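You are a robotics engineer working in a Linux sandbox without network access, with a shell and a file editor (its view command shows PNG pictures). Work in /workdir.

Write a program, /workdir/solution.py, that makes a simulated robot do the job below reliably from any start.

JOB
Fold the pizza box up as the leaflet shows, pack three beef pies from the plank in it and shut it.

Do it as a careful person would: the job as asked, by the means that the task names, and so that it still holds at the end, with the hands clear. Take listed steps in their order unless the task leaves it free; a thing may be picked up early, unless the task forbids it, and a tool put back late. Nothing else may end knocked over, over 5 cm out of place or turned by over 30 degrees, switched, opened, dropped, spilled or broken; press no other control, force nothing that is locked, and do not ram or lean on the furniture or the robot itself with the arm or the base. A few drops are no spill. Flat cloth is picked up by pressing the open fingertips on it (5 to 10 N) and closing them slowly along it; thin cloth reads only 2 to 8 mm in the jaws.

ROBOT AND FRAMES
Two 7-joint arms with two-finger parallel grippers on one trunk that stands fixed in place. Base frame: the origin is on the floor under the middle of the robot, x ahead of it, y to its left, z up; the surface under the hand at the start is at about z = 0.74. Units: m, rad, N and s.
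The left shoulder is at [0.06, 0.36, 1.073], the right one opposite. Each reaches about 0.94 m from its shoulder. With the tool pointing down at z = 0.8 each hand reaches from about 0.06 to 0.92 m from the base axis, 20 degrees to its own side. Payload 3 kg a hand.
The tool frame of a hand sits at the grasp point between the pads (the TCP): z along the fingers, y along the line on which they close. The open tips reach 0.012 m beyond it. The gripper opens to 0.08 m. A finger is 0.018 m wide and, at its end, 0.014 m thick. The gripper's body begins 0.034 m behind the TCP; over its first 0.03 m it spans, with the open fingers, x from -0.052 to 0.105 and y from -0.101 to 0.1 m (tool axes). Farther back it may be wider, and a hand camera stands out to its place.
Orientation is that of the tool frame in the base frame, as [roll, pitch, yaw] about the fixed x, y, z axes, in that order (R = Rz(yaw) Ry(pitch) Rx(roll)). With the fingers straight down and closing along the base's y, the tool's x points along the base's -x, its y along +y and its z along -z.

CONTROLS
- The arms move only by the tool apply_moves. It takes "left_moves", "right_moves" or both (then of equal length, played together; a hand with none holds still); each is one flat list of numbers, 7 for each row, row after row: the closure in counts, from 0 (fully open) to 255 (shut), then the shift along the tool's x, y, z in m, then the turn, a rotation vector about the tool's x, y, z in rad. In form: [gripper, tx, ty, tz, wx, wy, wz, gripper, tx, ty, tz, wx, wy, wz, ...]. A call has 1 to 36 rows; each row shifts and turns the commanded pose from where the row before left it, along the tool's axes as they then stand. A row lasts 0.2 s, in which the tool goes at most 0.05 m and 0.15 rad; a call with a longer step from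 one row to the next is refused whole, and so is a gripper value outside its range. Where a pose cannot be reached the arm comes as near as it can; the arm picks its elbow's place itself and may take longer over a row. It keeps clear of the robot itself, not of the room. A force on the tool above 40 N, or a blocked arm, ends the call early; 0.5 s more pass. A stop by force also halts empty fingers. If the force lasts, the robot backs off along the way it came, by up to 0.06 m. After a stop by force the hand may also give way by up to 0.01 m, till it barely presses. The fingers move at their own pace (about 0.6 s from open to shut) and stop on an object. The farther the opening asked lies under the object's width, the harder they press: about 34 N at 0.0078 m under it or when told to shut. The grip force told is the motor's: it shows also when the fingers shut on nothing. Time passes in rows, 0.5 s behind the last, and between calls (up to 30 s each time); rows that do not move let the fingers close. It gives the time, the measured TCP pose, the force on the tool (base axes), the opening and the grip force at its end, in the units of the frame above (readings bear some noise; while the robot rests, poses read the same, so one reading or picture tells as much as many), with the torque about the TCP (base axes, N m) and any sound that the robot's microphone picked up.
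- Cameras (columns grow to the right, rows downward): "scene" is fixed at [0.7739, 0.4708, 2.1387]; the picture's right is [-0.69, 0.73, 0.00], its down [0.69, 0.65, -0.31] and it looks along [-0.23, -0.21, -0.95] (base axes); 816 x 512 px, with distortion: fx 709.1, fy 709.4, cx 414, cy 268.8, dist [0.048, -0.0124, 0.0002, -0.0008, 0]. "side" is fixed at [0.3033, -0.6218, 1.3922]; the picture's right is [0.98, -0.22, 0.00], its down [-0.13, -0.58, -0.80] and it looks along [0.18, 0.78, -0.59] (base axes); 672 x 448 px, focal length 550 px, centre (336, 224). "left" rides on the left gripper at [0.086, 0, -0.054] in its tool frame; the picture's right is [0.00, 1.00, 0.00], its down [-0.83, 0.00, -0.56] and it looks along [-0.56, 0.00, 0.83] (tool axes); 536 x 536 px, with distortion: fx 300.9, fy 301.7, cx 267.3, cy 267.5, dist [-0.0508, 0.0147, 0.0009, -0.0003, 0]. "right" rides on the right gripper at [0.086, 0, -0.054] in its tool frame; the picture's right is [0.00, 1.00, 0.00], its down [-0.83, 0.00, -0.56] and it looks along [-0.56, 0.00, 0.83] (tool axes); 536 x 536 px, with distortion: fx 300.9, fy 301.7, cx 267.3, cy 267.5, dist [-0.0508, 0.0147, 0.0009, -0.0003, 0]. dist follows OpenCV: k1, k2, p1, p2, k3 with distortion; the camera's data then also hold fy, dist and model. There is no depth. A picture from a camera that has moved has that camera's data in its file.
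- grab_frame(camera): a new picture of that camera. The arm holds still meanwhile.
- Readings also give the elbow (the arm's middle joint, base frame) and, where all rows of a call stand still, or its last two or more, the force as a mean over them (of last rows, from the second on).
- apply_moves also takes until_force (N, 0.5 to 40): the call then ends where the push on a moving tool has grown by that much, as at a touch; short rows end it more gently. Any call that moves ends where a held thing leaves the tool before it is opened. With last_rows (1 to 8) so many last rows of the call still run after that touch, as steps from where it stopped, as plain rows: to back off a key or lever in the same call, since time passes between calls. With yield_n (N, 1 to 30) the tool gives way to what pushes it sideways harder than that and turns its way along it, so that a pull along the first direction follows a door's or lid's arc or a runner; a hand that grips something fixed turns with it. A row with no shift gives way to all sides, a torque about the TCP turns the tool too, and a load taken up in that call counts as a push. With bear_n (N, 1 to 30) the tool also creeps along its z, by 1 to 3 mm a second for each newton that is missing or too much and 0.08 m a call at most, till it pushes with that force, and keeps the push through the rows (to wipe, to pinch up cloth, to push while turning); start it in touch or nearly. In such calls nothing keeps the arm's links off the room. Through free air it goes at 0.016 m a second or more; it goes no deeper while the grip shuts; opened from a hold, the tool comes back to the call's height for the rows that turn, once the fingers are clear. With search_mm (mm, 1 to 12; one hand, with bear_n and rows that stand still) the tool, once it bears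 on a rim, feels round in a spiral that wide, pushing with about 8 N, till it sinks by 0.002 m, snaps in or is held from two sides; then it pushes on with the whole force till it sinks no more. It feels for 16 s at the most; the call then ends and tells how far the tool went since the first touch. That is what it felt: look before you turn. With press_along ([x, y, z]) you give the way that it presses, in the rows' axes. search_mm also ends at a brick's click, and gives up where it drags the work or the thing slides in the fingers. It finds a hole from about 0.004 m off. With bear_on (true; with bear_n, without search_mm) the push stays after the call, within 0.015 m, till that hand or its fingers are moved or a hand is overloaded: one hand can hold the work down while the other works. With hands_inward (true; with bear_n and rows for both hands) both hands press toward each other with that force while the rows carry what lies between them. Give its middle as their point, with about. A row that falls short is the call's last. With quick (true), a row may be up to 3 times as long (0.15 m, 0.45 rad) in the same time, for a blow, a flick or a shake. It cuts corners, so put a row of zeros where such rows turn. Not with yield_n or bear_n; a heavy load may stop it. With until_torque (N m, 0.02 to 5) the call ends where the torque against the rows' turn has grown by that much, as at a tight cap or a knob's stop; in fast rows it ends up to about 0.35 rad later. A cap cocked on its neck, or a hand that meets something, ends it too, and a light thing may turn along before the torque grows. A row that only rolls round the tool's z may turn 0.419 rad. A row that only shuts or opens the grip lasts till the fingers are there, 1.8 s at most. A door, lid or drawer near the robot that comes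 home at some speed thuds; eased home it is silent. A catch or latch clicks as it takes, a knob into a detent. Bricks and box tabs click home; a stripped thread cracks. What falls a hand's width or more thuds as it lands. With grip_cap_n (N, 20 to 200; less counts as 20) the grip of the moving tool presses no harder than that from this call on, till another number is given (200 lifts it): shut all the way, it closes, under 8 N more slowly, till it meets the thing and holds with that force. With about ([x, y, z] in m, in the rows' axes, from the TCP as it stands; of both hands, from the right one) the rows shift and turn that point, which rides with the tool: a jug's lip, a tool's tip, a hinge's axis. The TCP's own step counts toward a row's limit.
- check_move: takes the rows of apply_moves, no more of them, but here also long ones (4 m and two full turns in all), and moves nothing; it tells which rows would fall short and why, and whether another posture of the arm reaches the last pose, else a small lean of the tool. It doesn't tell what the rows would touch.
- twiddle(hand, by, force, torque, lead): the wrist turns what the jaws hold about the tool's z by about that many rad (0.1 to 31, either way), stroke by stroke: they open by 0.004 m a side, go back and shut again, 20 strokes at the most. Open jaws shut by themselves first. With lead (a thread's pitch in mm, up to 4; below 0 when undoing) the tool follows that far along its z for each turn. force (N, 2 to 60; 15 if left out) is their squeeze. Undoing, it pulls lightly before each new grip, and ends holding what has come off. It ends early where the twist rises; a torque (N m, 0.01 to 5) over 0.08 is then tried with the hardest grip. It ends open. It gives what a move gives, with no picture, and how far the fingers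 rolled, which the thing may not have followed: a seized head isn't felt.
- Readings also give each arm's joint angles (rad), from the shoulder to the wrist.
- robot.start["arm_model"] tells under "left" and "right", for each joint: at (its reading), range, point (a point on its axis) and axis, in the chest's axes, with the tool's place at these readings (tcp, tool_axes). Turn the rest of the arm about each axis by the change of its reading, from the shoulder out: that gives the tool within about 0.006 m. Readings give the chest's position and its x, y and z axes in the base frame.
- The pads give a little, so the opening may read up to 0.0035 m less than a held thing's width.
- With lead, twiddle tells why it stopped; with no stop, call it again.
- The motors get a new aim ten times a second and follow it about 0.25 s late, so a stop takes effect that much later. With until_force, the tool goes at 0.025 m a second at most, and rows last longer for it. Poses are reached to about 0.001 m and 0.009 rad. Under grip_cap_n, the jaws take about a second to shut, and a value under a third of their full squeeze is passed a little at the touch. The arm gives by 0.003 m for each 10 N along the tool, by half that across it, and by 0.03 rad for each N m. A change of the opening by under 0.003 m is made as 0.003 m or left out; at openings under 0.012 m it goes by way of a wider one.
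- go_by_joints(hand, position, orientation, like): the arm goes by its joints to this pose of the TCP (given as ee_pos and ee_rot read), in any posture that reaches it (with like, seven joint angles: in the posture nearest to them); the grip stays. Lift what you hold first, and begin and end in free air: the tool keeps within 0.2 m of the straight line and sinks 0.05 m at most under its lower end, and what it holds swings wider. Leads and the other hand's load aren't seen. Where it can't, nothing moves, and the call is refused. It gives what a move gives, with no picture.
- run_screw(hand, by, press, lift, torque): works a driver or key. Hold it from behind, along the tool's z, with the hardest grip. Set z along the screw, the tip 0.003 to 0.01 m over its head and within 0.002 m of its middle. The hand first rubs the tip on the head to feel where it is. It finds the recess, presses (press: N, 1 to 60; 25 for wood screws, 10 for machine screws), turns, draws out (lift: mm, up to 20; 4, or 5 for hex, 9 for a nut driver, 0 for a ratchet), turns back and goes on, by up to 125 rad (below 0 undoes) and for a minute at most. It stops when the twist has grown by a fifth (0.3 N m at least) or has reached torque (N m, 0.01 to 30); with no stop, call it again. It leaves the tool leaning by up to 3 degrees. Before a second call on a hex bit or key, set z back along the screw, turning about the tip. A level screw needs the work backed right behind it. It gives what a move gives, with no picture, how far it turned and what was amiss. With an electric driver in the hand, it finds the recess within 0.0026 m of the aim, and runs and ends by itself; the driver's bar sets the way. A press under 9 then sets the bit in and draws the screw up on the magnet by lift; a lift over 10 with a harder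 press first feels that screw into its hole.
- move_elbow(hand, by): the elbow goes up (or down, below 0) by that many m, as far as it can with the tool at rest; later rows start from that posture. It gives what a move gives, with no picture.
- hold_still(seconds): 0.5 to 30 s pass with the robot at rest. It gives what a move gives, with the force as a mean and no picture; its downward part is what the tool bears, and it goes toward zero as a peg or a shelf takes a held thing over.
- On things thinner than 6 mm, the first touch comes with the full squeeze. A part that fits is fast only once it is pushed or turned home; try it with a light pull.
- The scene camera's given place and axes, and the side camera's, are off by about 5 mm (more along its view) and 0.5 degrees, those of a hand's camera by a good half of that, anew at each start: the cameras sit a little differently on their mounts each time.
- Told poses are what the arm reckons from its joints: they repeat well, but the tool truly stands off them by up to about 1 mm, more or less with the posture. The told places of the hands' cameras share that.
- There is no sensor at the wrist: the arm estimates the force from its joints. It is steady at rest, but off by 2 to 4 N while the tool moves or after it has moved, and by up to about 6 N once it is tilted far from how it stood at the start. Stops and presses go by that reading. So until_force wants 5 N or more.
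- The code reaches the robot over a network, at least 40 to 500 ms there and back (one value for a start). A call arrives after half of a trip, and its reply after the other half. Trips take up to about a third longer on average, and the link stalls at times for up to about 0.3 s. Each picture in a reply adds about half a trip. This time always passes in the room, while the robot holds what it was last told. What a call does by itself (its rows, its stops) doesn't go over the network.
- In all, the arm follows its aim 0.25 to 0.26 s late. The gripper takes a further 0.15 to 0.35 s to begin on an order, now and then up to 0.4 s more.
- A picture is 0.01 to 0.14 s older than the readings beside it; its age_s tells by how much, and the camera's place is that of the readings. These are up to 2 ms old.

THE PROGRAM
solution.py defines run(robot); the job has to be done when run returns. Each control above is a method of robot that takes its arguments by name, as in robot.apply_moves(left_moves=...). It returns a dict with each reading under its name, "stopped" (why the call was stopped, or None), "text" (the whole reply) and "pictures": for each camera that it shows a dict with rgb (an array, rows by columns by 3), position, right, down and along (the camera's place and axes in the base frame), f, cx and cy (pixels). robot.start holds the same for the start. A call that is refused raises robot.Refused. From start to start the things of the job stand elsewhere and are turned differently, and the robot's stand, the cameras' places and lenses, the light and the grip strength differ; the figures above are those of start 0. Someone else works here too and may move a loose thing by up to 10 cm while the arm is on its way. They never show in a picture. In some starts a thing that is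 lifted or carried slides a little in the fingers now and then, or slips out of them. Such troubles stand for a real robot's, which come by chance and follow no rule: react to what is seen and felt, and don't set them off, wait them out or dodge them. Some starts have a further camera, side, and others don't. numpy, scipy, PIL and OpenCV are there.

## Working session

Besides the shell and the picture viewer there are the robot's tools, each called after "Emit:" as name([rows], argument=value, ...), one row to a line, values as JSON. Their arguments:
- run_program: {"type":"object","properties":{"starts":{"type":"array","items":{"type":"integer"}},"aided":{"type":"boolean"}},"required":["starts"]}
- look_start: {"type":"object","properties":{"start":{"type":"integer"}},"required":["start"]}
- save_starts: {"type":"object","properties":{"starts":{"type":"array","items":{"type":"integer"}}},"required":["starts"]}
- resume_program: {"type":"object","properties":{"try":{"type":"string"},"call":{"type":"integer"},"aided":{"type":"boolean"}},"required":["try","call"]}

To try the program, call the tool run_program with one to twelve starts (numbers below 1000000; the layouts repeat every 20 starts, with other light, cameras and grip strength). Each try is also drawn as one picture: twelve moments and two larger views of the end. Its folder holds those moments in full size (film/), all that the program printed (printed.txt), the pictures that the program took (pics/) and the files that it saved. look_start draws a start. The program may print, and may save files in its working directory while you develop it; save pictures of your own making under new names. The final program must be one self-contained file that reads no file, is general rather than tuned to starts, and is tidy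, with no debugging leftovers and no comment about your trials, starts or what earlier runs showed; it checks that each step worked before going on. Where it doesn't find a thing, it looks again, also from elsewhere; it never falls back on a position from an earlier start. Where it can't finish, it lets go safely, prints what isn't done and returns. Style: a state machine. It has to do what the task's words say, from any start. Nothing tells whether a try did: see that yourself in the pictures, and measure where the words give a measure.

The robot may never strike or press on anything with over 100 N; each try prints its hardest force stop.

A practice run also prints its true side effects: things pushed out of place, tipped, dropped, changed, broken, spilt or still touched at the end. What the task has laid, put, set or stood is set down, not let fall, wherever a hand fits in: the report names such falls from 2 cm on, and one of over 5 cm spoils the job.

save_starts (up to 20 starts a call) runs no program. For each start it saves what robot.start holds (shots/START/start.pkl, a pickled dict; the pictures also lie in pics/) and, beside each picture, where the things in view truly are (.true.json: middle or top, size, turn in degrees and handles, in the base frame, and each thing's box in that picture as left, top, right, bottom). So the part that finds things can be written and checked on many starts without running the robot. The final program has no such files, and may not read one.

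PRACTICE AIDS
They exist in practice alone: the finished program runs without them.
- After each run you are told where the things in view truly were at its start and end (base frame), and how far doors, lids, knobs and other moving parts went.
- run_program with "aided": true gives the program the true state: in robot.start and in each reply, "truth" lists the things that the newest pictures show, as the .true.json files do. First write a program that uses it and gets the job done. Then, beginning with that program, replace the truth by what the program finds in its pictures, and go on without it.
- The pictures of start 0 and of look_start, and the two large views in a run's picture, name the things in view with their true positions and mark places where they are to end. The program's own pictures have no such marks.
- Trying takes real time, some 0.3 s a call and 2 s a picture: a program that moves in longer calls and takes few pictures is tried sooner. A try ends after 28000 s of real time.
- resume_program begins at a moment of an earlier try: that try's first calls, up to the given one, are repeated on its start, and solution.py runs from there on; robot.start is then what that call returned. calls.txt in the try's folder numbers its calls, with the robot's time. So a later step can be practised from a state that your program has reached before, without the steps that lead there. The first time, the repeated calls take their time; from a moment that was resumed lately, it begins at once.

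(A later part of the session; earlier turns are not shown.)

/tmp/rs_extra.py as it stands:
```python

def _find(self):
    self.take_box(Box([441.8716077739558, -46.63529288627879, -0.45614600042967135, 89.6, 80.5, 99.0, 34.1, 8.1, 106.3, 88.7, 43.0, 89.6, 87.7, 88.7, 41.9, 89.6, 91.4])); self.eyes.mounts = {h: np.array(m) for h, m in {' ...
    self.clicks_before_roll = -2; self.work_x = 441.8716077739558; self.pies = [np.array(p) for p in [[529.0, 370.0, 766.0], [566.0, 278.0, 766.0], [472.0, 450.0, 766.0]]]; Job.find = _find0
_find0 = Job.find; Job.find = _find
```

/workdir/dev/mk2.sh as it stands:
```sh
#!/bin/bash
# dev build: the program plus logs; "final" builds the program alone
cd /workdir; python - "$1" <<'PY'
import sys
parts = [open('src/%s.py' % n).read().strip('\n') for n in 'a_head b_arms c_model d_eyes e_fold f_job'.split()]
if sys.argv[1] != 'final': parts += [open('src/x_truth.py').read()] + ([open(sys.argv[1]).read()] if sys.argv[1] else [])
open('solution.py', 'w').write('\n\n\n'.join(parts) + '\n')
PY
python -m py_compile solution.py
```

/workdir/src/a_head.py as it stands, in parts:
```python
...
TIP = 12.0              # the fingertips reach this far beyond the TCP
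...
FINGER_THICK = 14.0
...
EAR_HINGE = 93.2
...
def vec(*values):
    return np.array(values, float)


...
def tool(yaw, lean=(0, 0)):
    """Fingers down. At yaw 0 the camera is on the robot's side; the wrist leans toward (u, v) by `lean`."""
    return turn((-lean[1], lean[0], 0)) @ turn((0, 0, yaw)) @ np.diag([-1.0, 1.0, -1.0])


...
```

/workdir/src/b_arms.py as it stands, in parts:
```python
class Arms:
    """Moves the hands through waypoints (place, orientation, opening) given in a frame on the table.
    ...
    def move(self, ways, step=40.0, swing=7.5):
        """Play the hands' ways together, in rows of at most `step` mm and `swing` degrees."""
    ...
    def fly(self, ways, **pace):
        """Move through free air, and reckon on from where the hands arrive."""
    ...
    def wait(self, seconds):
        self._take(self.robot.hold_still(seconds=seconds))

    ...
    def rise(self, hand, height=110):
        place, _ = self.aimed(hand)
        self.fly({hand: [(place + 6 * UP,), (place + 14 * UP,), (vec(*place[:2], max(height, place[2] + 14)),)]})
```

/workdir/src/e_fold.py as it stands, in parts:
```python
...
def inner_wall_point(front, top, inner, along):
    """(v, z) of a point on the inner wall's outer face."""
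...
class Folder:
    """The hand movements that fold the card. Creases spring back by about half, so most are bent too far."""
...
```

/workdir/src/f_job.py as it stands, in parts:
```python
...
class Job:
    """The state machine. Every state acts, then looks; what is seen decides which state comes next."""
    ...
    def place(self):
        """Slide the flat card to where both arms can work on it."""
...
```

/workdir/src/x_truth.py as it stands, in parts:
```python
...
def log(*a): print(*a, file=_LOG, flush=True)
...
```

```bash
cd /workdir; for r in 094_start36 094_start42 094_start31 088_start30 094_start30 094_start34 094_start27; do echo "== $r"; grep -E "roll_front|seat_tabs|raise_front" runs/$r/trace.txt | grep -v "rise/" | cut -c1-200 | sed -e 's/ elb .* q3 [-0-9.]* [-0-9.]*//' | awk '/raise_front\/front/{a=$0; next} {if(a){print a; a=""} print}' | grep -v -E "^[0-9]+ (press|lift_edge|feel)" | head -12; done
```

```text
== 094_start36
195 raise_front/front l[-1 210 140] e[-0.9 -0 0.4] F[1 1 0] w20 g0 r[-0 -90 140] e[-0.5 0.2 0 ] F[-0 0 -1] w20 g0 
218 raise_front/front l[-1 190 120] e[-0.8 -0.1 0.3] F[-0 1 -0] w20 g0 inner=33 top=1 front=37
230 roll_front/roll l[-1 215 140] e[-1 0.2 0.1] F[1 0 0] w23 g0 r[0 -93 137] e[0.1 0.6 -0.1] F[-0 -1 -0] w80 g0 
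231 roll_front/roll r[-1 -93 66] e[-0.6 -0.2 -0.1] F[-0 -0 1] w80 g0 
236 roll_front/roll r[1 -92 52] e[1.1 1.5 8.8] F[-5 0 22] w58 g0 fBe=94 nBe=93 fS=89 nS=90
237 roll_front/roll l[-0 193 54] e[-0 -0.8 0.4] F[-0 1 1] w23 g0 
243 roll_front/roll l[1 95 66] e[0.9 -0.6 3.8] F[1 -0 9] w23 g0 top=52 inner=50 front=88
248 roll_front/roll l[1 86 24] e[0.7 -1 2.8] F[2 -1 6] w24 g4 inner=64 top=95
253 seat_tabs/roll l[1 95 25] e[0.9 1.7 0 ] F[2 1 4] w10 g10 front=90 inner=109 top=70
254 seat_tabs/roll l[1 93 18] e[1 0.2 2.9] F[-1 3 10] w10 g9 inner=99 top=81
257 seat_tabs/roll l[0 94 25] e[0.3 0.9 -0.7] F[1 1 0] w70 g0 
258 seat_tabs/roll l[1 94 119] e[0.7 0.8 -0.6] F[-0 1 -0] w70 g0 
== 094_start42
244 raise_front/front l[1 211 140] e[0.8 0.6 0.2] F[-1 -1 -0] w20 g0 r[1 -90 140] e[1 -0.5 -0.3] F[-1 1 1] w20 g0 
268 raise_front/front l[-1 190 120] e[-0.7 0.1 0.1] F[-0 -1 0] w20 g0 inner=32 top=4 front=36
283 roll_front/roll l[-0 214 140] e[-0 -1.2 0.5] F[-0 0 0] w23 g0 r[1 -94 136] e[0.9 -1 -0.8] F[-1 1 1] w80 g0 
284 roll_front/roll r[-0 -92 66] e[-0.2 1 0.2] F[-1 -1 1] w80 g0 
288 roll_front/roll r[1 -93 52] e[0.9 0.1 8.5] F[-5 -1 20] w56 g0 fS=90 nS=90
290 roll_front/roll l[-0 194 53] e[-0.2 0.1 -0 ] F[-0 -1 -0] w23 g0 
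296 roll_front/roll l[1 94 66] e[0.7 -1.4 3.7] F[1 -2 9] w23 g0 top=54 inner=49 front=87
301 roll_front/roll l[-1 85 23] e[-0.7 -1.3 2.2] F[1 -4 6] w24 g5 inner=62 top=96 nFe=90
306 seat_tabs/roll l[0 94 26] e[0.1 0.4 0.6] F[-1 1 2] w12 g20 front=90 inner=105 top=69 nS=88 fS=88
308 seat_tabs/roll l[-0 93 18] e[-0 -0.2 3 ] F[-0 0 10] w10 g5 inner=98 top=82
311 seat_tabs/roll l[-1 93 26] e[-0.5 0.3 -0.2] F[1 0 0] w70 g0 
312 seat_tabs/roll l[-1 94 119] e[-0.7 0.4 -0.6] F[0 -1 -1] w70 g0 
== 094_start31
265 raise_front/front l[-0 211 140] e[-0.2 0.9 0.2] F[0 -0 0] w20 g0 r[0 -91 139] e[0.4 -0.5 -0.9] F[1 -0 -1] w20 g0 
290 raise_front/front l[-0 190 120] e[-0.5 -0 -0.2] F[0 -1 -0] w20 g0 inner=30 top=7 front=38
305 roll_front/roll l[-1 216 140] e[-0.8 1.1 0.4] F[-1 -2 1] w23 g0 r[0 -93 136] e[0.4 -0 -1.1] F[-1 -0 -1] w79 g0 
306 roll_front/roll r[-0 -94 66] e[-0 -0.6 0.4] F[1 -0 -1] w79 g0 
311 roll_front/roll r[1 -92 53] e[0.9 1.5 9.9] F[-7 -1 20] w59 g0 fBe=94 nBe=92 fS=86 nS=87
312 roll_front/roll l[0 192 55] e[0.1 -0.7 0.3] F[0 -1 1] w23 g0 
319 roll_front/roll l[2 95 67] e[2 -0.7 5 ] F[2 -2 9] w23 g0 top=47 inner=47 front=89
323 roll_front/roll l[1 87 24] e[0.9 0.1 2.5] F[1 1 7] w24 g3 inner=84 top=78 fFe=90 nFe=90 fS=88
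330 seat_tabs/roll l[-0 93 25] e[-0.2 -0.3 0.2] F[-0 1 0] w9 g7 inner=111 top=69
330 seat_tabs/roll l[-0 93 25] e[-0.2 -0.3 0.2] F[-0 1 0] w9 g7 
331 seat_tabs/roll l[1 93 19] e[0.8 -0.4 4.2] F[-1 0 9] w9 g6 inner=110 top=70
333 seat_tabs/roll l[1 93 18] e[0.9 -0.4 7.5] F[-4 2 17] w9 g7 inner=107 top=73
== 088_start30
260 raise_front/front l[0 210 141] e[0.4 -0.2 1.1] F[1 -2 -0] w20 g0 r[1 -90 140] e[0.6 -0.3 0.1] F[-1 -0 0] w20 g0 elb 14 -17 y331 
286 raise_front/front l[0 190 120] e[0.4 0.2 0.2] F[-0 -1 -1] w20 g0 elb 20 -46 y323 inner=34 top=5 front=35
303 roll_front/roll l[-0 215 141] e[-0.1 -0.4 0.9] F[0 -1 -1] w23 g0 r[0 -94 138] e[0.1 -0.6 1.2] F[-2 -1 0] w80 g0 elb 5 -28 y323 
304 roll_front/roll r[-1 -92 66] e[-1 1.2 -0.2] F[-1 2 -1] w80 g0 elb 5 -43 y323 
309 roll_front/roll r[2 -92 52] e[2.1 1.3 9.3] F[-5 0 22] w58 g0 elb 5 -45 y323 nBe=93 fS=87 nS=88
310 roll_front/roll l[0 194 52] e[0 0.4 -0.5] F[1 -1 -1] w23 g0 elb 15 -46 y299 fBe=95
317 roll_front/roll l[0 94 66] e[0.5 -1.8 4.5] F[2 -1 7] w23 g0 elb 17 -45 y264 top=45 inner=56 front=88
321 roll_front/roll l[-0 86 23] e[-0.2 -0.1 1.9] F[1 0 4] w23 g3 elb 20 -45 y247 inner=78 top=85 fBe=97 nBe=95
328 seat_tabs/roll l[0 93 25] e[0.3 -0.1 0.1] F[0 -1 -1] w9 g16 elb 19 -35 y250 front=90 inner=111 top=69
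328 seat_tabs/roll l[0 93 25] e[0.3 -0.1 0.1] F[0 -1 -1] w9 g16 elb 19 -35 y250 
330 seat_tabs/roll l[0 93 19] e[0.4 -0.6 3.7] F[-1 3 11] w9 g25 elb 18 -35 y247 inner=105 top=76
332 seat_tabs/roll l[0 93 18] e[0.5 -0.6 7.2] F[-3 3 17] w9 g10 elb 17 -35 y246 inner=101 top=79
== 094_start30
260 raise_front/front l[-0 210 140] e[-0.1 0.1 0.1] F[1 -1 -1] w20 g0 r[-1 -90 139] e[-0.6 -0.3 -1 ] F[-2 -1 -0] w20 g0 
286 raise_front/front l[-0 190 119] e[-0.2 -0.1 -0.8] F[-1 -1 -2] w20 g0 inner=36 top=4 front=36
302 roll_front/roll l[0 216 141] e[0.2 0.9 1.4] F[0 -1 -1] w23 g0 r[-1 -95 136] e[-0.9 -1.4 -1.1] F[-2 1 -0] w80 g0 
303 roll_front/roll r[0 -93 66] e[0.1 0.4 0 ] F[-1 -1 -0] w80 g0 
308 roll_front/roll r[1 -92 53] e[0.8 0.8 10 ] F[-5 1 22] w59 g0 nS=88 fS=86
309 roll_front/roll l[-1 194 53] e[-0.6 1.2 -0.7] F[0 -1 -1] w23 g0 
316 roll_front/roll l[1 93 66] e[0.9 -2.1 3.8] F[2 -1 7] w23 g0 top=43 inner=60 front=88 nBe=94 fBe=94
320 roll_front/roll l[0 86 22] e[0.3 -0.3 1.5] F[0 1 5] w23 g3 inner=98 front=90 top=64 nFe=90 fS=87
327 seat_tabs/roll l[0 93 25] e[0.1 0.1 0.1] F[1 -0 -0] w9 g9 inner=118 top=62
329 seat_tabs/roll l[1 93 20] e[0.7 -0.6 5 ] F[-3 3 12] w9 g9 
330 seat_tabs/roll l[1 93 20] e[1 -0.6 8.7] F[-4 4 20] w9 g9 top=63
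332 seat_tabs/roll l[1 93 19] e[1.2 -0.7 11.1] F[-7 5 26] w9 g9 inner=112 top=68
== 094_start34
217 raise_front/front l[-1 210 140] e[-0.8 -0 0.3] F[1 -1 1] w20 g0 r[-1 -90 139] e[-0.8 0.4 -0.6] F[1 -1 -1] w20 g0 
240 raise_front/front l[0 190 120] e[0.1 0.5 -0.2] F[1 -1 0] w20 g0 inner=36 top=1 front=37
253 roll_front/roll l[-0 215 140] e[-0.3 0.3 -0.3] F[-0 -1 1] w23 g0 r[1 -94 137] e[0.6 -0.4 0.1] F[1 -0 0] w79 g0 
254 roll_front/roll r[-0 -93 67] e[-0.3 0.2 0.6] F[1 0 1] w79 g0 
258 roll_front/roll r[1 -92 52] e[0.9 1.7 9.3] F[-3 -1 24] w59 g0 fBe=94 nBe=93 fS=86 nS=89
259 roll_front/roll l[-1 193 54] e[-0.6 0.2 0.5] F[1 0 1] w23 g0 
265 roll_front/roll l[2 94 66] e[2.2 -1.3 4.2] F[0 -1 9] w23 g0 top=46 inner=55 front=89 fBe=95
269 roll_front/roll l[2 86 23] e[1.9 -0.5 2.2] F[-1 1 6] w23 g2 inner=84 top=77 fFe=90 nFe=90 nBe=94 fS=88
275 seat_tabs/roll l[2 94 25] e[1.8 0.8 0 ] F[1 -1 1] w9 g14 inner=113 top=67
277 seat_tabs/roll l[2 94 23] e[2.2 0.9 7.6] F[-2 4 19] w9 g14 
278 seat_tabs/roll l[3 93 19] e[2.6 -0.3 7.6] F[-1 2 18] w9 g14 inner=109 top=71
279 seat_tabs/roll l[3 93 18] e[2.7 -0.3 10.3] F[-4 4 27] w9 g13 inner=107 top=74
== 094_start27
268 raise_front/front l[0 211 141] e[0.5 0.8 1.1] F[-0 2 -0] w21 g0 r[-1 -89 140] e[-0.6 0.7 -0.3] F[-0 2 0] w21 g0 
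295 raise_front/front l[-1 190 120] e[-0.7 0.3 -0.2] F[0 -0 0] w21 g0 inner=35 top=1 front=37
312 roll_front/roll l[0 215 141] e[0.1 -0.5 1.1] F[1 0 0] w23 g0 r[-0 -93 137] e[-0.2 -0.1 -0.2] F[1 1 1] w80 g0 
314 roll_front/roll r[-1 -94 66] e[-1 -0.4 -0.3] F[1 1 1] w80 g0 
319 roll_front/roll r[1 -92 51] e[1.4 1.6 8.2] F[-4 2 19] w57 g0 fBe=94 nBe=94 fS=91 nS=91
320 roll_front/roll l[-1 194 54] e[-0.7 0.8 -0 ] F[0 1 0] w23 g0 
STOP 326 roll_front/roll l[1 102 72] e[0 0 0] F[1 2 5] w23 g0 top=26 inner=55 front=91 fBe=96 nBe=97 nFe=99 fFe=100 fS=88 nS=89
362 roll_front/roll l[-1 215 140] e[-1.2 0.3 0.1] F[1 1 0] w23 g0 r[0 -93 137] e[0.4 0.6 0 ] F[1 2 -1] w80 g0 
364 roll_front/roll r[1 -93 67] e[0.6 0.6 0.8] F[1 2 1] w80 g0 
369 roll_front/roll r[1 -93 52] e[1.4 0.6 8.5] F[-6 1 24] w59 g0 fS=92 nS=92
370 roll_front/roll l[1 182 60] e[0.6 0.8 0.4] F[2 2 0] w23 g0 
376 roll_front/roll l[1 93 65] e[1 -2.4 2.6] F[1 1 8] w23 g0 top=50 inner=57 front=87 fBe=93
```

```bash
cd /workdir; cat > /tmp/x1.py <<'EOF'
_roll0 = Folder.roll_front; _playA = Arms._play
def _fine(s, chains):
    n = len(next(iter(chains.values())))
    if 'left' in chains and len(chains) == 1 and n > 8 and s.place('left')[2] < 70:
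        for i in range(0, n-1, 2): _playA(s, {h: c[i:i+3] for h, c in chains.items()})
    else: _playA(s, chains)
def _roll(s, angle):
    Arms._play = _fine
    try: _roll0(s, angle)
    finally: Arms._play = _playA
    raise SystemExit
Folder.roll_front = _roll
MAX_TROUBLES = 1
EOF
grep -n "front" runs/094_start30/log.txt | head -5; grep -n "front" runs/094_start27/log.txt | head -4; python dev/rs.py 094_start27 front:0 /tmp/x1.py;  python dev/rs.py 094_start30 front:0 /tmp/x1.py; grep -B1 -A3 "^STOP 326" runs/094_start27/trace.txt | cut -c1-250; grep -A2 "STOP 326" runs/094_start27/log.txt
```

```text
2:find          t=36 box 606 195 -9.0 front=-2 top=2
7:front_ears    t=254 box 497 -19 -0.3 inner=4 fS=76 fFe=92 nS=76 nFe=93
8:front         t=296 box 499 -20 -0.2 front=34 top=6 inner=36
9:roll          t=366 box 498 -16 -0.5 front=49 top=56 inner=51 fS=82 nS=82 !TRUE [-0.3 -0.5 -0.2] top=37 inner=71
8:front_ears    t=260 box 437 -35 0.3 fS=78 fFe=97 nS=77 nFe=96
9:front         t=306 box 437 -35 0.5 front=36 top=4 inner=34
10:STOP 326 roll_front/roll l[1 102 72] e[0 0 0] F[1 2 5] w23 g0 elb 0 -26 y252 q3 0.0 0.2 top=26 inner=55 front=91 fBe=96 nBe=97 nFe=99 fFe=100 fS=88 nS=89
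13:roll          t=345 box 437 -62 0.4 front=33 top=132 inner=39 fS=82 nS=81 !TRUE [ 0.6 -0.7 -0. ] front=47 top=12
call 125 [437. -35.   0.  36.   4.  34.   0.   0.   2.  78.   2.  97.  90.  77.
   3.  96.  91.]
call 128 [499. -20.  -0.  34.   6.  36.  -0.  -0.   1.  76.   2.  93.  90.  77.
   0.  93.  94.]
320 roll_front/roll l[-1 194 54] e[-0.7 0.8 -0 ] F[0 1 0] w23 g0 elb -3 -26 y279 q3 -0.0 0.2 
STOP 326 roll_front/roll l[1 102 72] e[0 0 0] F[1 2 5] w23 g0 elb 0 -26 y252 q3 0.0 0.2 top=26 inner=55 front=91 fBe=96 nBe=97 nFe=99 fFe=100 fS=88 nS=89
330 back_out/let_go l[0 119 76] e[0.5 -0.2 -0.5] F[1 2 4] w23 g0 r[2 -92 67] e[2.3 1.7 7.8] F[1 2 0] w80 g0 elb -0 -24 y261 q3 -0.0 0.2 top=22 inner=52 front=76 fBe=92 nBe=92 nFe=92 fFe=92 fS=81 nS=80
332 rise/let_go l[0 119 148] e[-0.4 0.6 -1.9] F[-1 2 -1] w23 g0 elb 0 -24 y296 q3 0.0 0.2 inner=35 top=12 front=47
334 rise/let_go r[1 -92 150] e[-1.4 -0.3 -0.1] F[1 2 -0] w80 g0 elb 0 -3 y296 q3 0.0 0.3 
STOP 326 roll_front/roll l[1 102 72] e[0 0 0] F[1 2 5] w23 g0 elb 0 -26 y252 q3 0.0 0.2 top=26 inner=55 front=91 fBe=96 nBe=97 nFe=99 fFe=100 fS=88 nS=89
    stopped in row 24 (left hand): the force on the tool passed its limit at 40 N (the readings are from after the
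  TROUBLE stopped in row 24 (left hand): the force on the tool passed its limit at 40 N (t
```

Emit:
resume_program(try="094_start30", call=128, aided=true)

```text
start 30: the program ran to its end; ended at 349 s after 35 calls; force stops 0; side effects: pz box front is still touched; pz box inner is still touched; picture: runs/095_start30/film.png
truly, at the start (base frame, m): pizza box middle [0.606, 0.196, 0.741], turned 171.0 degrees; beef pie middle [0.68, 0.505, 0.766], turned -94.0 degrees; pizza box inside top [0.606, 0.194, 0.743], turned 171.0 degrees; beef pie middle [0.581, 0.499, 0.766], turned -54.0 degrees; beef pie middle [0.484, 0.517, 0.766], turned -14.0 degrees; pizza box back wall middle [0.588, 0.077, 0.741], turned to -0.0 degrees (shut 90.0, open 0.0); pizza box right back ear middle [0.474, 0.095, 0.741], turned to 0.0 degrees (shut 90.0, open 0.0); pizza box right side middle [0.492, 0.214, 0.741], turned to 0.0 degrees (shut 90.0, open 0.0); pizza box left back ear middle [0.702, 0.06, 0.741], turned to 0.0 degrees (shut 90.0, open 0.0); pizza box lid middle [0.57, -0.037, 0.741], turned to 0.0 degrees (shut 90.0, open 0.0); plank middle [0.581, 0.505, 0.746], turned 86.0 degrees; pizza box left side middle [0.72, 0.178, 0.741], turned to 0.0 degrees (shut 90.0, open 0.0); pizza box right front ear middle [0.511, 0.335, 0.741], turned to -0.0 degrees (shut 90.0, open 0.0); pizza box right lid wing middle [0.465, -0.024, 0.741], turned to 0.0 degrees (shut 90.0, open 0.0); pizza box left lid wing middle [0.674, -0.057, 0.741], turned to 0.0 degrees (shut 90.0, open 0.0); pizza box front wall middle [0.625, 0.315, 0.741], turned to -0.0 degrees (shut 90.0, open 0.0)
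truly, at the end (base frame, m): pizza box middle [0.5, -0.02, 0.741], turned 180.0 degrees; beef pie middle [0.68, 0.505, 0.766], turned -94.0 degrees; pizza box inside top [0.5, -0.022, 0.743], turned 180.0 degrees; beef pie middle [0.581, 0.499, 0.766], turned -54.0 degrees; beef pie middle [0.484, 0.517, 0.766], turned -14.0 degrees; pizza box inner wall middle [0.5, 0.064, 0.768], turned to 84.1 degrees (shut 90.0, open 0.0); pizza box front wall middle [0.5, 0.077, 0.766], turned to 88.5 degrees (shut 90.0, open 0.0); pizza box wall top middle [0.5, 0.074, 0.79], turned to 80.2 degrees (shut 90.0, open 0.0); pizza box right front ear middle [0.437, 0.073, 0.766], turned to 89.5 degrees (shut 90.0, open 0.0); pizza box left front ear middle [0.563, 0.073, 0.766], turned to 89.5 degrees (shut 90.0, open 0.0); pizza box right back ear middle [0.434, -0.113, 0.766], turned to 91.1 degrees (shut 90.0, open 0.0); pizza box left back ear middle [0.565, -0.113, 0.766], turned to 91.7 degrees (shut 90.0, open 0.0); pizza box back wall middle [0.499, -0.141, 0.741], turned to 0.0 degrees (shut 90.0, open 0.0); pizza box right side middle [0.408, -0.02, 0.766], turned to 88.5 degrees (shut 90.0, open 0.0); pizza box left side middle [0.592, -0.021, 0.766], turned to 88.5 degrees (shut 90.0, open 0.0); pizza box lid middle [0.499, -0.256, 0.741], turned to -0.0 degrees (shut 90.0, open 0.0)
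truly, parts that move: pizza box back wall turns from 90 (shut) to 0 (open) degrees: -0 at the start, -0.9 to 0.2 on the way, 0 at the end; pizza box right back ear turns from 90 (shut) to 0 (open) degrees: 0 at the start, -3.7 to 158 on the way, 91.1 at the end; pizza box right side turns from 90 (shut) to 0 (open) degrees: 0 at the start, 0 to 137 on the way, 88.5 at the end; pizza box left back ear turns from 90 (shut) to 0 (open) degrees: 0 at the start, -4 to 156.6 on the way, 91.7 at the end; pizza box lid turns from 90 (shut) to 0 (open) degrees: 0 at the start, -0.2 to 0.2 on the way, -0 at the end; pizza box left side turns from 90 (shut) to 0 (open) degrees: 0 at the start, 0 to 137.2 on the way, 88.5 at the end; pizza box right front ear turns from 90 (shut) to 0 (open) degrees: -0 at the start, -3.6 to 158.1 on the way, 89.5 at the end; pizza box right lid wing turns from 90 (shut) to 0 (open) degrees: 0 at the start, 0 to 0.2 on the way, 0.2 at the end
```

```bash
cd /workdir; cat > dev/tr.sh <<'EOF'
#!/bin/bash
# tr.sh RUN PATTERN : trace lines without the elbow columns
grep -E "$2" /workdir/runs/$1/trace.txt | sed -e 's/ elb .* q3 [-0-9.]* [-0-9.]*//' -e 's/^\([A-Z ]*[0-9]*\) [a-z_]*\/[a-z_]* /\1 /' | cut -c1-${3:-200}
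EOF
chmod +x dev/tr.sh; dev/tr.sh 095_start30 "_fine|roll"
```

```text
309 l[1 215 140] e[1.3 0.4 -0.1] F[0 -1 -1] w23 g0 r[0 -94 136] e[0.2 -0.8 -0.9] F[-2 -1 1] w80 g0 
311 r[-0 -93 66] e[-0.1 -0.2 0 ] F[-1 -1 1] w80 g0 
315 r[1 -92 53] e[1.3 1.5 10 ] F[-8 0 22] w59 g0 fBe=94 nBe=94 fS=86 nS=88
317 l[-1 193 54] e[-0.6 -0.5 0.3] F[2 -1 -0] w23 g0 
318 l[-1 182 54] e[-0.6 0.1 -0.7] F[1 -1 -1] w23 g0 front=41
319 l[0 172 56] e[0.3 0.9 0.1] F[1 0 -0] w23 g0 inner=39 front=47
320 l[-0 165 62] e[-0.2 0.2 -0.6] F[0 0 -1] w23 g0 front=52
322 l[-0 157 67] e[-0.4 0.5 -0.4] F[0 -0 -1] w23 g0 front=57
323 l[0 149 72] e[0.2 0.5 0.1] F[-0 0 -1] w23 g0 top=5 front=60
324 l[0 141 74] e[0.1 1.1 0.2] F[-0 2 0] w23 g0 inner=41 front=66
325 l[-0 132 76] e[-0.1 0.4 0.6] F[2 2 2] w23 g0 front=75
327 l[0 123 77] e[0.1 0.8 0.6] F[1 2 1] w23 g0 front=82
328 l[0 115 76] e[0 1.2 1.4] F[1 2 3] w23 g0 front=90
329 l[0 110 73] e[0 4.1 1.6] F[0 8 4] w22 g0 top=15 inner=55 nFe=97 fFe=97
330 l[1 104 68] e[0.6 4.6 3.5] F[-0 11 11] w22 g0 top=36 front=91 fBe=96 nBe=95 nFe=113 fFe=113
332 l[1 102 67] e[0.8 4.8 5.2] F[-1 12 14] w22 g0 top=47 inner=45
333 l[1 91 66] e[1.1 0.5 3.5] F[1 3 9] w23 g0 top=53 inner=47 nFe=109 fFe=110
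334 l[1 95 66] e[1 -0.7 3.6] F[1 -1 8] w23 g0 inner=51 front=87 fBe=98 nBe=97 nFe=92 fFe=92
335 l[1 95 66] e[1 -0.7 3.6] F[1 -1 8] w23 g0 
336 l[1 94 62] e[0.9 -1.5 4.8] F[1 -1 9] w23 g0 top=67 inner=56
338 l[1 93 57] e[0.6 -1.7 4.7] F[-0 -3 11] w24 g1 top=75 inner=62 nFe=90 fFe=89 fS=88
339 l[0 92 52] e[0.5 -2 4.2] F[1 -3 9] w24 g2 top=78 inner=68
340 l[0 91 46] e[0.4 -1.4 1.9] F[-1 -3 6] w24 g2 top=80 inner=74
342 l[0 89 41] e[0.1 -1.2 1.4] F[-0 -3 4] w24 g2 
343 l[0 87 36] e[0.1 -1.1 1.1] F[1 -2 3] w23 g1 inner=77
344 l[0 87 30] e[0 -0.5 1.1] F[2 -2 2] w23 g0 inner=79
345 l[-0 87 24] e[-0.5 -0 0.5] F[-0 -4 1] w23 g1 inner=82
346 l[-0 87 21] e[-0.4 0.3 -0.4] F[-0 -4 1] w23 g1 
348 r[-1 -93 110] e[-0.6 0.4 0.3] F[-3 -1 -1] w62 g0 inner=84 nBe=91 fBe=92
```

```bash
cd /workdir; cat > /tmp/x1.py <<'EOF'
_roll0 = Folder.roll_front; _playA = Arms._play
def _fine(s, chains):
    n = len(next(iter(chains.values())))
    if 'left' in chains and len(chains) == 1 and n > 22 and s.place('left')[1] > 150:
        _playA(s, {h: c[:19] for h, c in chains.items()})
        for i in range(18, n-1): _playA(s, {h: c[i:i+2] for h, c in chains.items()})
    else: _playA(s, chains)
def _roll(s, angle):
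    Arms._play = _fine
    try: _roll0(s, angle)
    finally: Arms._play = _playA
    raise SystemExit
Folder.roll_front = _roll
MAX_TROUBLES = 1
EOF
python dev/rs.py 094_start27 front:0 /tmp/x1.py
```

```text
call 125 [437. -35.   0.  36.   4.  34.   0.   0.   2.  78.   2.  97.  90.  77.
   3.  96.  91.]
```

Emit:
resume_program(try="094_start27", call=125, aided=true)

```text
start 27: the program ran to its end; ended at 354 s after 25 calls; force stops 0; side effects: pz box front is still touched; pz box inner is still touched; picture: runs/096_start27/film.png
truly, at the start (base frame, m): pizza box middle [0.418, -0.062, 0.741], turned -167.0 degrees; beef pie middle [0.47, 0.28, 0.766], turned 64.0 degrees; pizza box inside top [0.419, -0.064, 0.743], turned -167.0 degrees; beef pie middle [0.524, 0.468, 0.766], turned -16.0 degrees; beef pie middle [0.508, 0.37, 0.766], turned 24.0 degrees; plank middle [0.502, 0.372, 0.746], turned 164.0 degrees; pizza box front wall middle [0.391, 0.055, 0.741], turned to -0.0 degrees (shut 90.0, open 0.0); pizza box right side middle [0.306, -0.089, 0.741], turned to 0.0 degrees (shut 90.0, open 0.0); pizza box wall top middle [0.384, 0.082, 0.741], turned to -0.0 degrees (shut 90.0, open 0.0); pizza box left side middle [0.531, -0.036, 0.741], turned to 0.0 degrees (shut 90.0, open 0.0); pizza box inner wall middle [0.378, 0.108, 0.741], turned to 0.0 degrees (shut 90.0, open 0.0); pizza box right front ear middle [0.278, 0.03, 0.741], turned to -0.0 degrees (shut 90.0, open 0.0); pizza box left front ear middle [0.503, 0.083, 0.741], turned to -0.0 degrees (shut 90.0, open 0.0); pizza box back wall middle [0.446, -0.18, 0.741], turned to -0.0 degrees (shut 90.0, open 0.0); pizza box right back ear middle [0.334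, -0.206, 0.741], turned to 0.0 degrees (shut 90.0, open 0.0); pizza box left back ear middle [0.558, -0.153, 0.741], turned to 0.0 degrees (shut 90.0, open 0.0)
truly, at the end (base frame, m): pizza box middle [0.438, -0.035, 0.742], turned -180.0 degrees; beef pie middle [0.47, 0.28, 0.766], turned 64.0 degrees; pizza box inside top [0.438, -0.037, 0.743], turned -180.0 degrees; beef pie middle [0.524, 0.468, 0.766], turned -16.0 degrees; beef pie middle [0.508, 0.37, 0.766], turned 24.0 degrees; pizza box inner wall middle [0.438, 0.048, 0.769], turned to 87.2 degrees (shut 90.0, open 0.0); pizza box front wall middle [0.438, 0.062, 0.766], turned to 88.4 degrees (shut 90.0, open 0.0); pizza box wall top middle [0.438, 0.059, 0.791], turned to 74.8 degrees (shut 90.0, open 0.0); pizza box right front ear middle [0.375, 0.058, 0.767], turned to 89.5 degrees (shut 90.0, open 0.0); pizza box left front ear middle [0.501, 0.059, 0.767], turned to 89.5 degrees (shut 90.0, open 0.0); pizza box right back ear middle [0.373, -0.127, 0.766], turned to 92.3 degrees (shut 90.0, open 0.0); pizza box left back ear middle [0.504, -0.127, 0.766], turned to 91.9 degrees (shut 90.0, open 0.0); pizza box back wall middle [0.439, -0.156, 0.742], turned to 0.1 degrees (shut 90.0, open 0.0); pizza box right side middle [0.346, -0.035, 0.766], turned to 88.1 degrees (shut 90.0, open 0.0); pizza box left side middle [0.53, -0.035, 0.766], turned to 88.1 degrees (shut 90.0, open 0.0); pizza box lid middle [0.439, -0.271, 0.741], turned to 0.0 degrees (shut 90.0, open 0.0)
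truly, parts that move: pizza box front wall turns from 90 (shut) to 0 (open) degrees: -0 at the start, -0.1 to 91.4 on the way, 88.4 at the end; pizza box right side turns from 90 (shut) to 0 (open) degrees: 0 at the start, 0 to 135.8 on the way, 88.1 at the end; pizza box wall top turns from 90 (shut) to 0 (open) degrees: -0 at the start, -0.2 to 75.8 on the way, 74.8 at the end; pizza box left side turns from 90 (shut) to 0 (open) degrees: 0 at the start, 0 to 137.5 on the way, 88.1 at the end; pizza box inner wall turns from 90 (shut) to 0 (open) degrees: 0 at the start, 0 to 90.4 on the way, 87.2 at the end; pizza box right front ear turns from 90 (shut) to 0 (open) degrees: -0 at the start, -1.9 to 156.7 on the way, 89.5 at the end; pizza box left front ear turns from 90 (shut) to 0 (open) degrees: -0 at the start, -4.4 to 157.3 on the way, 89.5 at the end; pizza box back wall turns from 90 (shut) to 0 (open) degrees: -0 at the start, -0.8 to 0.3 on the way, 0.1 at the end
```

```bash
cd /workdir; dev/tr.sh 096_start27 "_fine|roll"
```

```text
321 l[-1 215 141] e[-0.8 0 0.9] F[-0 -1 1] w23 g0 r[-0 -93 137] e[-0.2 0.3 -0.1] F[0 1 0] w80 g0 
322 r[-0 -93 65] e[-0.4 0.5 -0.8] F[0 1 1] w80 g0 
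327 r[1 -92 51] e[0.8 1 7.9] F[-4 1 20] w56 g0 fBe=94 nBe=94 fS=90 nS=92
328 l[0 194 54] e[0.5 0.6 0 ] F[0 2 -0] w23 g0 
333 l[0 115 76] e[0.1 0.1 0.5] F[-1 5 4] w22 g0 top=5 inner=41 front=91
334 l[0 112 75] e[0.2 1.5 -0.1] F[-0 9 1] w22 g0 top=10 inner=47
336 l[0 110 73] e[0 2.1 0.3] F[-1 10 5] w21 g0 top=12 inner=52 nFe=98 fFe=98
337 l[0 108 72] e[0.4 2.4 1.2] F[0 10 8] w21 g0 top=15 inner=56 fBe=96 nBe=96 nFe=108 fFe=108
338 l[0 105 70] e[0.5 3.1 2 ] F[1 10 8] w21 g0 top=28 inner=59 nFe=110 fFe=110
339 l[1 100 69] e[0.7 0.6 3.9] F[1 9 13] w21 g0 top=36 inner=52 fBe=99 nBe=100
340 l[1 99 68] e[0.8 1.4 5.5] F[1 11 18] w21 g0 top=46 inner=46
341 l[1 99 67] e[0.8 1.1 5.1] F[2 10 16] w21 g0 top=49 inner=45
342 l[1 95 67] e[1 0.8 4.6] F[2 9 16] w21 g0 top=54
344 l[1 90 66] e[1 -0.2 3.7] F[-0 6 12] w22 g0 inner=46 nBe=101
345 l[1 90 65] e[1 -0.5 3.4] F[-0 5 12] w22 g0 top=56 nFe=107 fFe=108 fS=92
346 l[1 93 66] e[0.8 -2.3 4 ] F[1 -0 10] w23 g0 front=88 nFe=92 fFe=102
347 l[1 93 66] e[0.8 -2.3 4 ] F[1 0 10] w23 g0 fFe=95
352 l[0 85 22] e[0 -1.5 1 ] F[1 -2 3] w24 g1 inner=90 top=76 nFe=90 fFe=90
353 r[0 -94 110] e[0.1 -1.1 0.2] F[0 2 -1] w62 g0 inner=87 nBe=92 fBe=92 nS=88 fS=88
```

```bash
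cd /workdir; dev/tr.sh 094_start30 "roll_front|seat_tabs" 150 | sed -n '12,52p' | grep -v " r\["; echo; dev/tr.sh 094_start34 "roll_front|seat_tabs|straddle" 150 | sed -n '12,52p' | grep -v " r\["
```

```text
336 l[0 93 24] e[0.4 0 -0.5] F[0 -1 -0] w9 g14 inner=119 top=61
338 l[1 92 20] e[0.9 -0.8 5.1] F[-1 2 12] w9 g14 
339 l[1 92 20] e[1 -0.9 9 ] F[-4 4 21] w9 g15 
341 l[1 92 20] e[1.2 -0.9 11.6] F[-7 6 28] w9 g14 inner=117 top=63
345 l[0 92 25] e[0.4 -0.8 0 ] F[1 -1 -2] w9 g20 inner=120 top=60
347 l[1 92 20] e[0.8 -1.2 5.3] F[-0 1 10] w9 g20 
348 l[1 92 20] e[0.8 -1.2 9.2] F[-3 3 19] w9 g20 
350 l[1 92 20] e[1 -1.3 11.9] F[-5 5 26] w9 g20 top=61
353 l[-0 93 26] e[-0 -0.3 -0.1] F[1 -0 -1] w70 g0 front=57 inner=74 top=37 fFe=88 nFe=88 fS=82 nS=82
354 l[-0 93 120] e[-0.2 -0.3 -0.4] F[0 -1 -3] w70 g0 inner=71 front=52
380 l[0 118 58] e[0.3 0.4 -0.4] F[-1 -0 -0] w64 g0 
387 l[-1 86 22] e[-0.8 -0.4 0.6] F[-0 -3 0] w23 g1 front=89 inner=111 top=55 fBe=99 nBe=99
393 l[0 93 25] e[0.3 0.1 0.5] F[2 -2 0] w9 g18 inner=120 top=60 nFe=90 fFe=90
394 l[1 93 21] e[0.8 0.2 6.2] F[-2 3 15] w9 g18 
396 l[1 93 21] e[1 0.1 9.8] F[-2 4 21] w9 g17 
397 l[1 93 20] e[0.9 0.1 11.9] F[-4 5 26] w9 g18 inner=118 top=62
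402 l[0 93 26] e[0.5 -0.1 1 ] F[0 -0 -2] w9 g9 
404 l[1 93 20] e[0.8 -0.1 5 ] F[-2 3 11] w9 g9 
405 l[1 93 20] e[0.9 -0.2 8.8] F[-3 4 19] w9 g9 
406 l[1 93 19] e[1.1 -0.3 11.5] F[-6 6 25] w9 g9 inner=115 top=65
415 l[0 94 25] e[0.4 0.4 0.5] F[-0 0 -2] w9 g16 inner=119 top=60
417 l[0 93 20] e[0.4 -0.3 5.2] F[-3 3 9] w9 g15 
418 l[0 93 20] e[0.5 -0.4 9.1] F[-4 3 18] w9 g16 
420 l[1 93 20] e[0.7 -0.5 11.8] F[-7 5 25] w9 g15 
422 l[-0 93 27] e[-0.1 -0 1 ] F[-0 -1 -3] w70 g0 front=56 inner=74 top=36 nFe=88 fFe=88 nS=81 fS=81
425 l[1 92 121] e[0.8 -1.3 0.9] F[0 -1 -1] w70 g0 inner=71 front=52
452 l[-1 117 59] e[-1.2 -0 1.2] F[-0 -1 -2] w64 g0 
459 l[-0 87 21] e[-0.3 0.2 -0.1] F[1 -3 -0] w22 g1 front=89 inner=111 top=55 fFe=90 fBe=98 nBe=98
466 l[0 94 25] e[0.4 0.9 0 ] F[0 -0 -3] w9 g12 inner=120 top=60 nFe=90
467 l[1 93 20] e[0.9 0.1 5.1] F[-3 3 12] w9 g13 
469 l[1 93 20] e[1 0 8.8] F[-6 5 19] w9 g13 
470 l[1 94 19] e[1.3 0.3 11.4] F[-8 6 26] w9 g13 inner=116 top=64
474 l[0 94 24] e[0.2 0.7 -0.7] F[1 -0 -3] w9 g20 inner=119 top=60

283 l[2 94 25] e[1.9 0.6 0.1] F[0 -1 0] w9 g13 inner=111 top=69
285 l[2 93 18] e[1.8 0.1 3.2] F[-1 -0 9] w9 g22 inner=102 top=78
286 l[2 93 18] e[1.9 -0 7.1] F[-5 4 20] w9 g22 
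287 l[2 93 18] e[1.9 -0 10.1] F[-7 3 27] w9 g22 
291 l[2 94 26] e[1.6 0.5 0.6] F[-0 -0 0] w9 g16 inner=109 top=71
293 l[2 94 24] e[2.3 0.4 9 ] F[-6 5 22] w9 g17 
294 l[3 92 20] e[3 -1.1 8.5] F[-2 1 18] w9 g16 inner=108 top=73
295 l[3 92 18] e[2.9 -1.1 10.5] F[-3 1 24] w9 g17 
298 l[1 94 27] e[1.5 0.8 0.7] F[1 -0 0] w70 g0 inner=106
299 l[1 93 121] e[1.5 -0.1 0.6] F[1 -1 -1] w70 g0 
312 l[-0 88 30] e[-0.4 0.1 -0.4] F[0 -0 1] w60 g0 
316 l[0 93 26] e[0.3 -0.2 0.6] F[-1 -1 0] w9 g12 inner=111 top=69
318 l[1 93 19] e[1 -0.5 3.8] F[0 -0 10] w9 g19 
319 l[1 93 19] e[1 -0.6 7.7] F[-2 3 19] w9 g19 
320 l[1 92 19] e[1.1 -0.7 10.6] F[-4 3 25] w9 g18 inner=109 top=72
324 l[0 93 26] e[0.1 -0.5 0.5] F[2 -0 1] w9 g14 inner=114 top=66
326 l[0 92 23] e[0.2 -0.7 7.9] F[-2 4 20] w9 g14 inner=112 top=68
STOP 327 l[1 93 19] e[0 0 0] F[2 -1 2] w9 g24 inner=109 top=71
359 l[-0 116 59] e[-0.5 -0.1 0.9] F[-1 0 2] w64 g0 
366 l[0 87 21] e[0.3 0.4 -0.2] F[1 -1 2] w24 g1 front=89 inner=100 top=66 nFe=90 fBe=98 nBe=96
372 l[1 94 25] e[0.6 0.9 0 ] F[1 -0 -0] w9 g19 inner=113 top=67 fFe=90
373 l[1 94 19] e[0.5 1 4 ] F[-2 2 13] w9 g18 
375 l[1 94 19] e[0.5 1 8 ] F[-5 4 23] w9 g19 
376 l[1 94 19] e[0.7 0.9 10.7] F[-7 6 30] w9 g19 inner=110 top=70
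380 l[0 94 25] e[0.3 0.9 0.1] F[1 -1 0] w9 g9 
382 l[1 93 19] e[1 0.2 4.4] F[-1 -0 11] w9 g9 
383 l[1 93 18] e[1 0.2 7.2] F[-3 3 21] w9 g9 inner=106 top=74
384 l[1 93 18] e[1.1 0.2 9.5] F[-4 5 26] w9 g10 inner=100 top=81
387 l[0 94 25] e[0 0.8 -0.8] F[0 -1 0] w70 g0 
388 l[-0 94 119] e[-0.3 0.7 -0.6] F[2 -1 0] w70 g0 
```

```bash
cd /workdir; cp -r src /tmp/src_ctx12_start; cat > /tmp/x2.py <<'EOF'
def _roll(self, angle):
    arms = self.arms
    def on_ears(height, opening): return vec(0, -EAR_HINGE, height + TIP), tool(90), opening
    def leading(v, height): return vec(0, v + FINGER_THICK + 11.5, height + TIP), tool(0), 23
    def trailing(v, height, lean, opening):
        axes = tool(0, (0, lean))
        return vec(0, v, height) - axes @ (0, opening / 2, TIP), axes, opening
    arms.fly({'left': (vec(0, 215, 140), tool(0), 23), 'right': on_ears(125, 80)})
    arms.fly({'right': [on_ears(100, 80), on_ears(54, 80)]})
    arms.move({'right': [on_ears(*spot) for spot in ((47, 80), (44, 74), (41, 68), (38, 62), (34, 62), (31, 62)) for _ in range(3)]})
    now = vec(angle['front'], angle['top'], angle['inner'])
    way = [inner_wall_point(*(now + k * vec(90 - now[0], 10, 10)), 22) for k in np.linspace(0, 1, 6)]
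    arms.fly({'left': [leading(way[0][0] + 30, 110), leading(way[0][0] + 22, way[0][1] - 3)]})
    arms.move({'left': [leading(*spot) for spot in way]}, step=6)
    arms.move({'left': [leading(*inner_wall_point(91, t, i, 22)) for t, i in ((22, 49), (31, 53), (38, 57))]}, step=4)
    arms.move({'left': [leading(*spot) for spot in ((69, 50), (69, 50))]}, step=3)
    arms.move({'left': [leading(*spot) for spot in ((69, 42), (69, 42))]}, step=3)
    arms.move({'left': [trailing(v, 42, 0, w) for v, w in ((103, 19), (100, 16), (97, 13), (97, 13), (97, 13))]}, step=3)
    arms.move({'left': [trailing(97, 37, 0, 13)]}, step=2)
    arms.move({'left': [trailing(97, 32, 0, 13)]}, step=2)
    arms.wait(2)
    arms.move({'left': [trailing(97, 32, 0, w) for w in (18, 23, 23, 23)]}, step=3)
    arms.move({'left': [trailing(97, z, 0, 23) for z in (20, 9)]}, step=3)
    arms.rise('right')
Folder.roll_front = _roll
_r0 = Job.roll
def _r(s):
    _r0(s); log('clicks', s.arms.clicks); raise SystemExit
Job.roll = _r
MAX_TROUBLES = 1
EOF
python dev/rs.py 094_start30 front:0 /tmp/x2.py
```

```text
call 128 [499. -20.  -0.  34.   6.  36.  -0.  -0.   1.  76.   2.  93.  90.  77.
   0.  93.  94.]
```

Emit:
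resume_program(try="094_start30", call=128, aided=true)

```text
start 30: the program ran to its end; ended at 378 s after 35 calls; force stops 0; side effects: none; picture: runs/097_start30/film.png
truly, at the start (base frame, m): pizza box middle [0.606, 0.196, 0.741], turned 171.0 degrees; beef pie middle [0.68, 0.505, 0.766], turned -94.0 degrees; pizza box inside top [0.606, 0.194, 0.743], turned 171.0 degrees; beef pie middle [0.581, 0.499, 0.766], turned -54.0 degrees; beef pie middle [0.484, 0.517, 0.766], turned -14.0 degrees; pizza box back wall middle [0.588, 0.077, 0.741], turned to -0.0 degrees (shut 90.0, open 0.0); pizza box right back ear middle [0.474, 0.095, 0.741], turned to 0.0 degrees (shut 90.0, open 0.0); pizza box right side middle [0.492, 0.214, 0.741], turned to 0.0 degrees (shut 90.0, open 0.0); pizza box left back ear middle [0.702, 0.06, 0.741], turned to 0.0 degrees (shut 90.0, open 0.0); pizza box lid middle [0.57, -0.037, 0.741], turned to 0.0 degrees (shut 90.0, open 0.0); plank middle [0.581, 0.505, 0.746], turned 86.0 degrees; pizza box left side middle [0.72, 0.178, 0.741], turned to 0.0 degrees (shut 90.0, open 0.0); pizza box right front ear middle [0.511, 0.335, 0.741], turned to -0.0 degrees (shut 90.0, open 0.0); pizza box right lid wing middle [0.465, -0.024, 0.741], turned to 0.0 degrees (shut 90.0, open 0.0); pizza box left lid wing middle [0.674, -0.057, 0.741], turned to 0.0 degrees (shut 90.0, open 0.0); pizza box front wall middle [0.625, 0.315, 0.741], turned to -0.0 degrees (shut 90.0, open 0.0)
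truly, at the end (base frame, m): pizza box middle [0.5, -0.015, 0.742], turned 180.0 degrees; beef pie middle [0.68, 0.505, 0.766], turned -94.0 degrees; pizza box inside top [0.5, -0.016, 0.743], turned 180.0 degrees; beef pie middle [0.581, 0.499, 0.766], turned -54.0 degrees; beef pie middle [0.484, 0.517, 0.766], turned -14.0 degrees; pizza box inner wall middle [0.501, 0.09, 0.795], turned to 70.9 degrees (shut 90.0, open 0.0); pizza box wall top middle [0.501, 0.111, 0.783], turned to 33.9 degrees (shut 90.0, open 0.0); pizza box front wall middle [0.501, 0.097, 0.761], turned to 52.2 degrees (shut 90.0, open 0.0); pizza box right back ear middle [0.431, -0.107, 0.769], turned to 90.9 degrees (shut 90.0, open 0.0); pizza box left back ear middle [0.569, -0.108, 0.769], turned to 91.1 degrees (shut 90.0, open 0.0); pizza box right front ear middle [0.434, 0.08, 0.77], turned to 88.2 degrees (shut 90.0, open 0.0); pizza box back wall middle [0.5, -0.136, 0.742], turned to -0.0 degrees (shut 90.0, open 0.0); pizza box left front ear middle [0.567, 0.079, 0.77], turned to 88.1 degrees (shut 90.0, open 0.0); pizza box right side middle [0.405, -0.014, 0.765], turned to 80.9 degrees (shut 90.0, open 0.0); pizza box left side middle [0.596, -0.015, 0.765], turned to 81.0 degrees (shut 90.0, open 0.0); pizza box lid middle [0.499, -0.251, 0.741], turned to 0.0 degrees (shut 90.0, open 0.0)
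truly, parts that move: pizza box back wall turns from 90 (shut) to 0 (open) degrees: -0 at the start, -0.9 to 0.2 on the way, -0 at the end; pizza box right back ear turns from 90 (shut) to 0 (open) degrees: 0 at the start, 0 to 97 on the way, 90.9 at the end; pizza box right side turns from 90 (shut) to 0 (open) degrees: 0 at the start, 0 to 88.9 on the way, 80.9 at the end; pizza box left back ear turns from 90 (shut) to 0 (open) degrees: 0 at the start, 0 to 97.3 on the way, 91.1 at the end; pizza box lid turns from 90 (shut) to 0 (open) degrees: 0 at the start, -0.4 to 0.1 on the way, 0 at the end; pizza box left side turns from 90 (shut) to 0 (open) degrees: 0 at the start, 0 to 88 on the way, 81 at the end; pizza box right front ear turns from 90 (shut) to 0 (open) degrees: -0 at the start, -0 to 97.3 on the way, 88.2 at the end; pizza box right lid wing turns from 90 (shut) to 0 (open) degrees: 0 at the start, 0 to 0 on the way, 0 at the end
```

```bash
cd /workdir; dev/tr.sh 097_start30 "roll"; tail -3 runs/097_start30/log.txt
```

```text
310 l[1 215 140] e[0.5 -0.1 -0.4] F[1 -1 -1] w23 g0 r[-1 -93 136] e[-0.9 -0.3 -0.9] F[-2 -0 0] w80 g0 
311 r[-0 -93 65] e[-0.1 -0.3 -0.8] F[-2 1 -0] w80 g0 
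316 r[2 -92 53] e[1.6 1.5 9.9] F[-8 -1 21] w59 g0 fBe=94 nBe=94 fS=86 nS=88
317 l[-0 196 63] e[-0 -0 0.2] F[1 -1 -1] w23 g0 
322 l[-1 102 80] e[-0.5 0.8 -0.1] F[2 2 1] w23 g0 top=10 inner=52 front=91
324 l[-0 96 70] e[-0.3 1.1 3.8] F[-0 5 7] w22 g0 top=20 inner=69 nFe=96 fFe=96
325 l[0 94 66] e[0.1 -0.4 4.5] F[0 3 11] w23 g0 top=33
327 l[0 93 58] e[0.1 -1.8 3.9] F[1 -1 6] w23 g0 top=62 front=87 nFe=92 fFe=90
330 l[-0 90 57] e[-0.2 -0.3 3.1] F[1 3 6] w14 g10 top=49 inner=96 front=90
331 l[-0 91 54] e[-0 0.4 4.9] F[-2 5 12] w14 g7 top=56 inner=100 fFe=92
332 l[0 91 48] e[0.2 0.4 4.4] F[1 2 11] w14 g7 top=58 inner=106
337 l[-1 85 44] e[-1.1 -0.5 0.3] F[-1 0 3] w23 g2 top=48 inner=99 nFe=90 fFe=90 fBe=97 nBe=97
339 l[-1 85 21] e[-1.1 -0.3 -0.2] F[-0 -1 1] w23 g1 inner=110 top=51 fS=88
342 r[1 -93 110] e[0.8 0.5 -0.1] F[-2 0 1] w62 g0 nBe=92 fBe=92
346 l[-0 94 24] e[-0.4 0.4 -0.8] F[1 -0 -2] w9 g20 inner=120 top=59
348 l[0 93 20] e[0.1 -0.1 5.3] F[-4 4 14] w9 g19 
350 l[0 93 20] e[0.5 -0.4 9.1] F[-6 6 24] w9 g19 
351 l[1 93 20] e[0.6 -0.5 12 ] F[-6 6 28] w9 g20 top=61
356 l[-0 93 25] e[-0.3 0.2 -0.1] F[1 -0 -1] w9 g12 
357 l[0 93 20] e[0.2 0.1 4.9] F[-3 2 13] w9 g12 
359 l[0 93 20] e[0.5 -0.2 8.8] F[-4 3 20] w9 g12 
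360 l[1 93 20] e[0.6 -0.2 11.6] F[-7 5 27] w9 g12 inner=117 top=62
369 l[-0 94 25] e[-0 0.3 -0.1] F[1 -0 -2] w9 g16 inner=120 top=60
371 l[-0 93 20] e[-0 0 5.2] F[-3 2 12] w9 g16 
372 l[0 93 20] e[0.4 -0.3 8.9] F[-5 3 20] w9 g17 
374 l[0 93 20] e[0.5 -0.4 11.8] F[-7 5 27] w9 g17 
376 l[-0 94 25] e[-0.3 0.3 -0.7] F[0 -1 -1] w70 g0 front=59 inner=76 top=34 nS=82 fS=82
378 l[-1 94 119] e[-0.8 0.5 -1.1] F[1 -1 -2] w70 g0 inner=71 front=52
find          t=304 box 499 -20 -0.2 front=34 top=6 inner=36 fS=76 fFe=92 fBe=90 nS=77 nFe=92 nBe=94
clicks 0
```

```bash
cd /workdir; cat > /tmp/x2.py <<'EOF'
_rise0 = Arms.rise
def _rise(s, hand, height=110):
    if hand == 'right' and _STEP[0] == 'roll':
        for z in (3, -1, -4):
            s.move({'left': [(vec(0, 86, z + TIP),)] * 2}, step=4)
        s.wait(3)
        s.move({'left': [(vec(0, 86, -4 + TIP),)]}, step=4)
        s.move({'left': [(vec(0, 86, 13 + TIP),)]}, step=6)
    _rise0(s, hand, height)
Arms.rise = _rise
_r0 = Job.roll
def _r(s):
    _r0(s); log('clicks', s.arms.clicks); raise SystemExit
Job.roll = _r
MAX_TROUBLES = 1
EOF
python dev/rs.py 094_start30 front:0 /tmp/x2.py
```

```text
call 128 [499. -20.  -0.  34.   6.  36.  -0.  -0.   1.  76.   2.  93.  90.  77.
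   0.  93.  94.]
```

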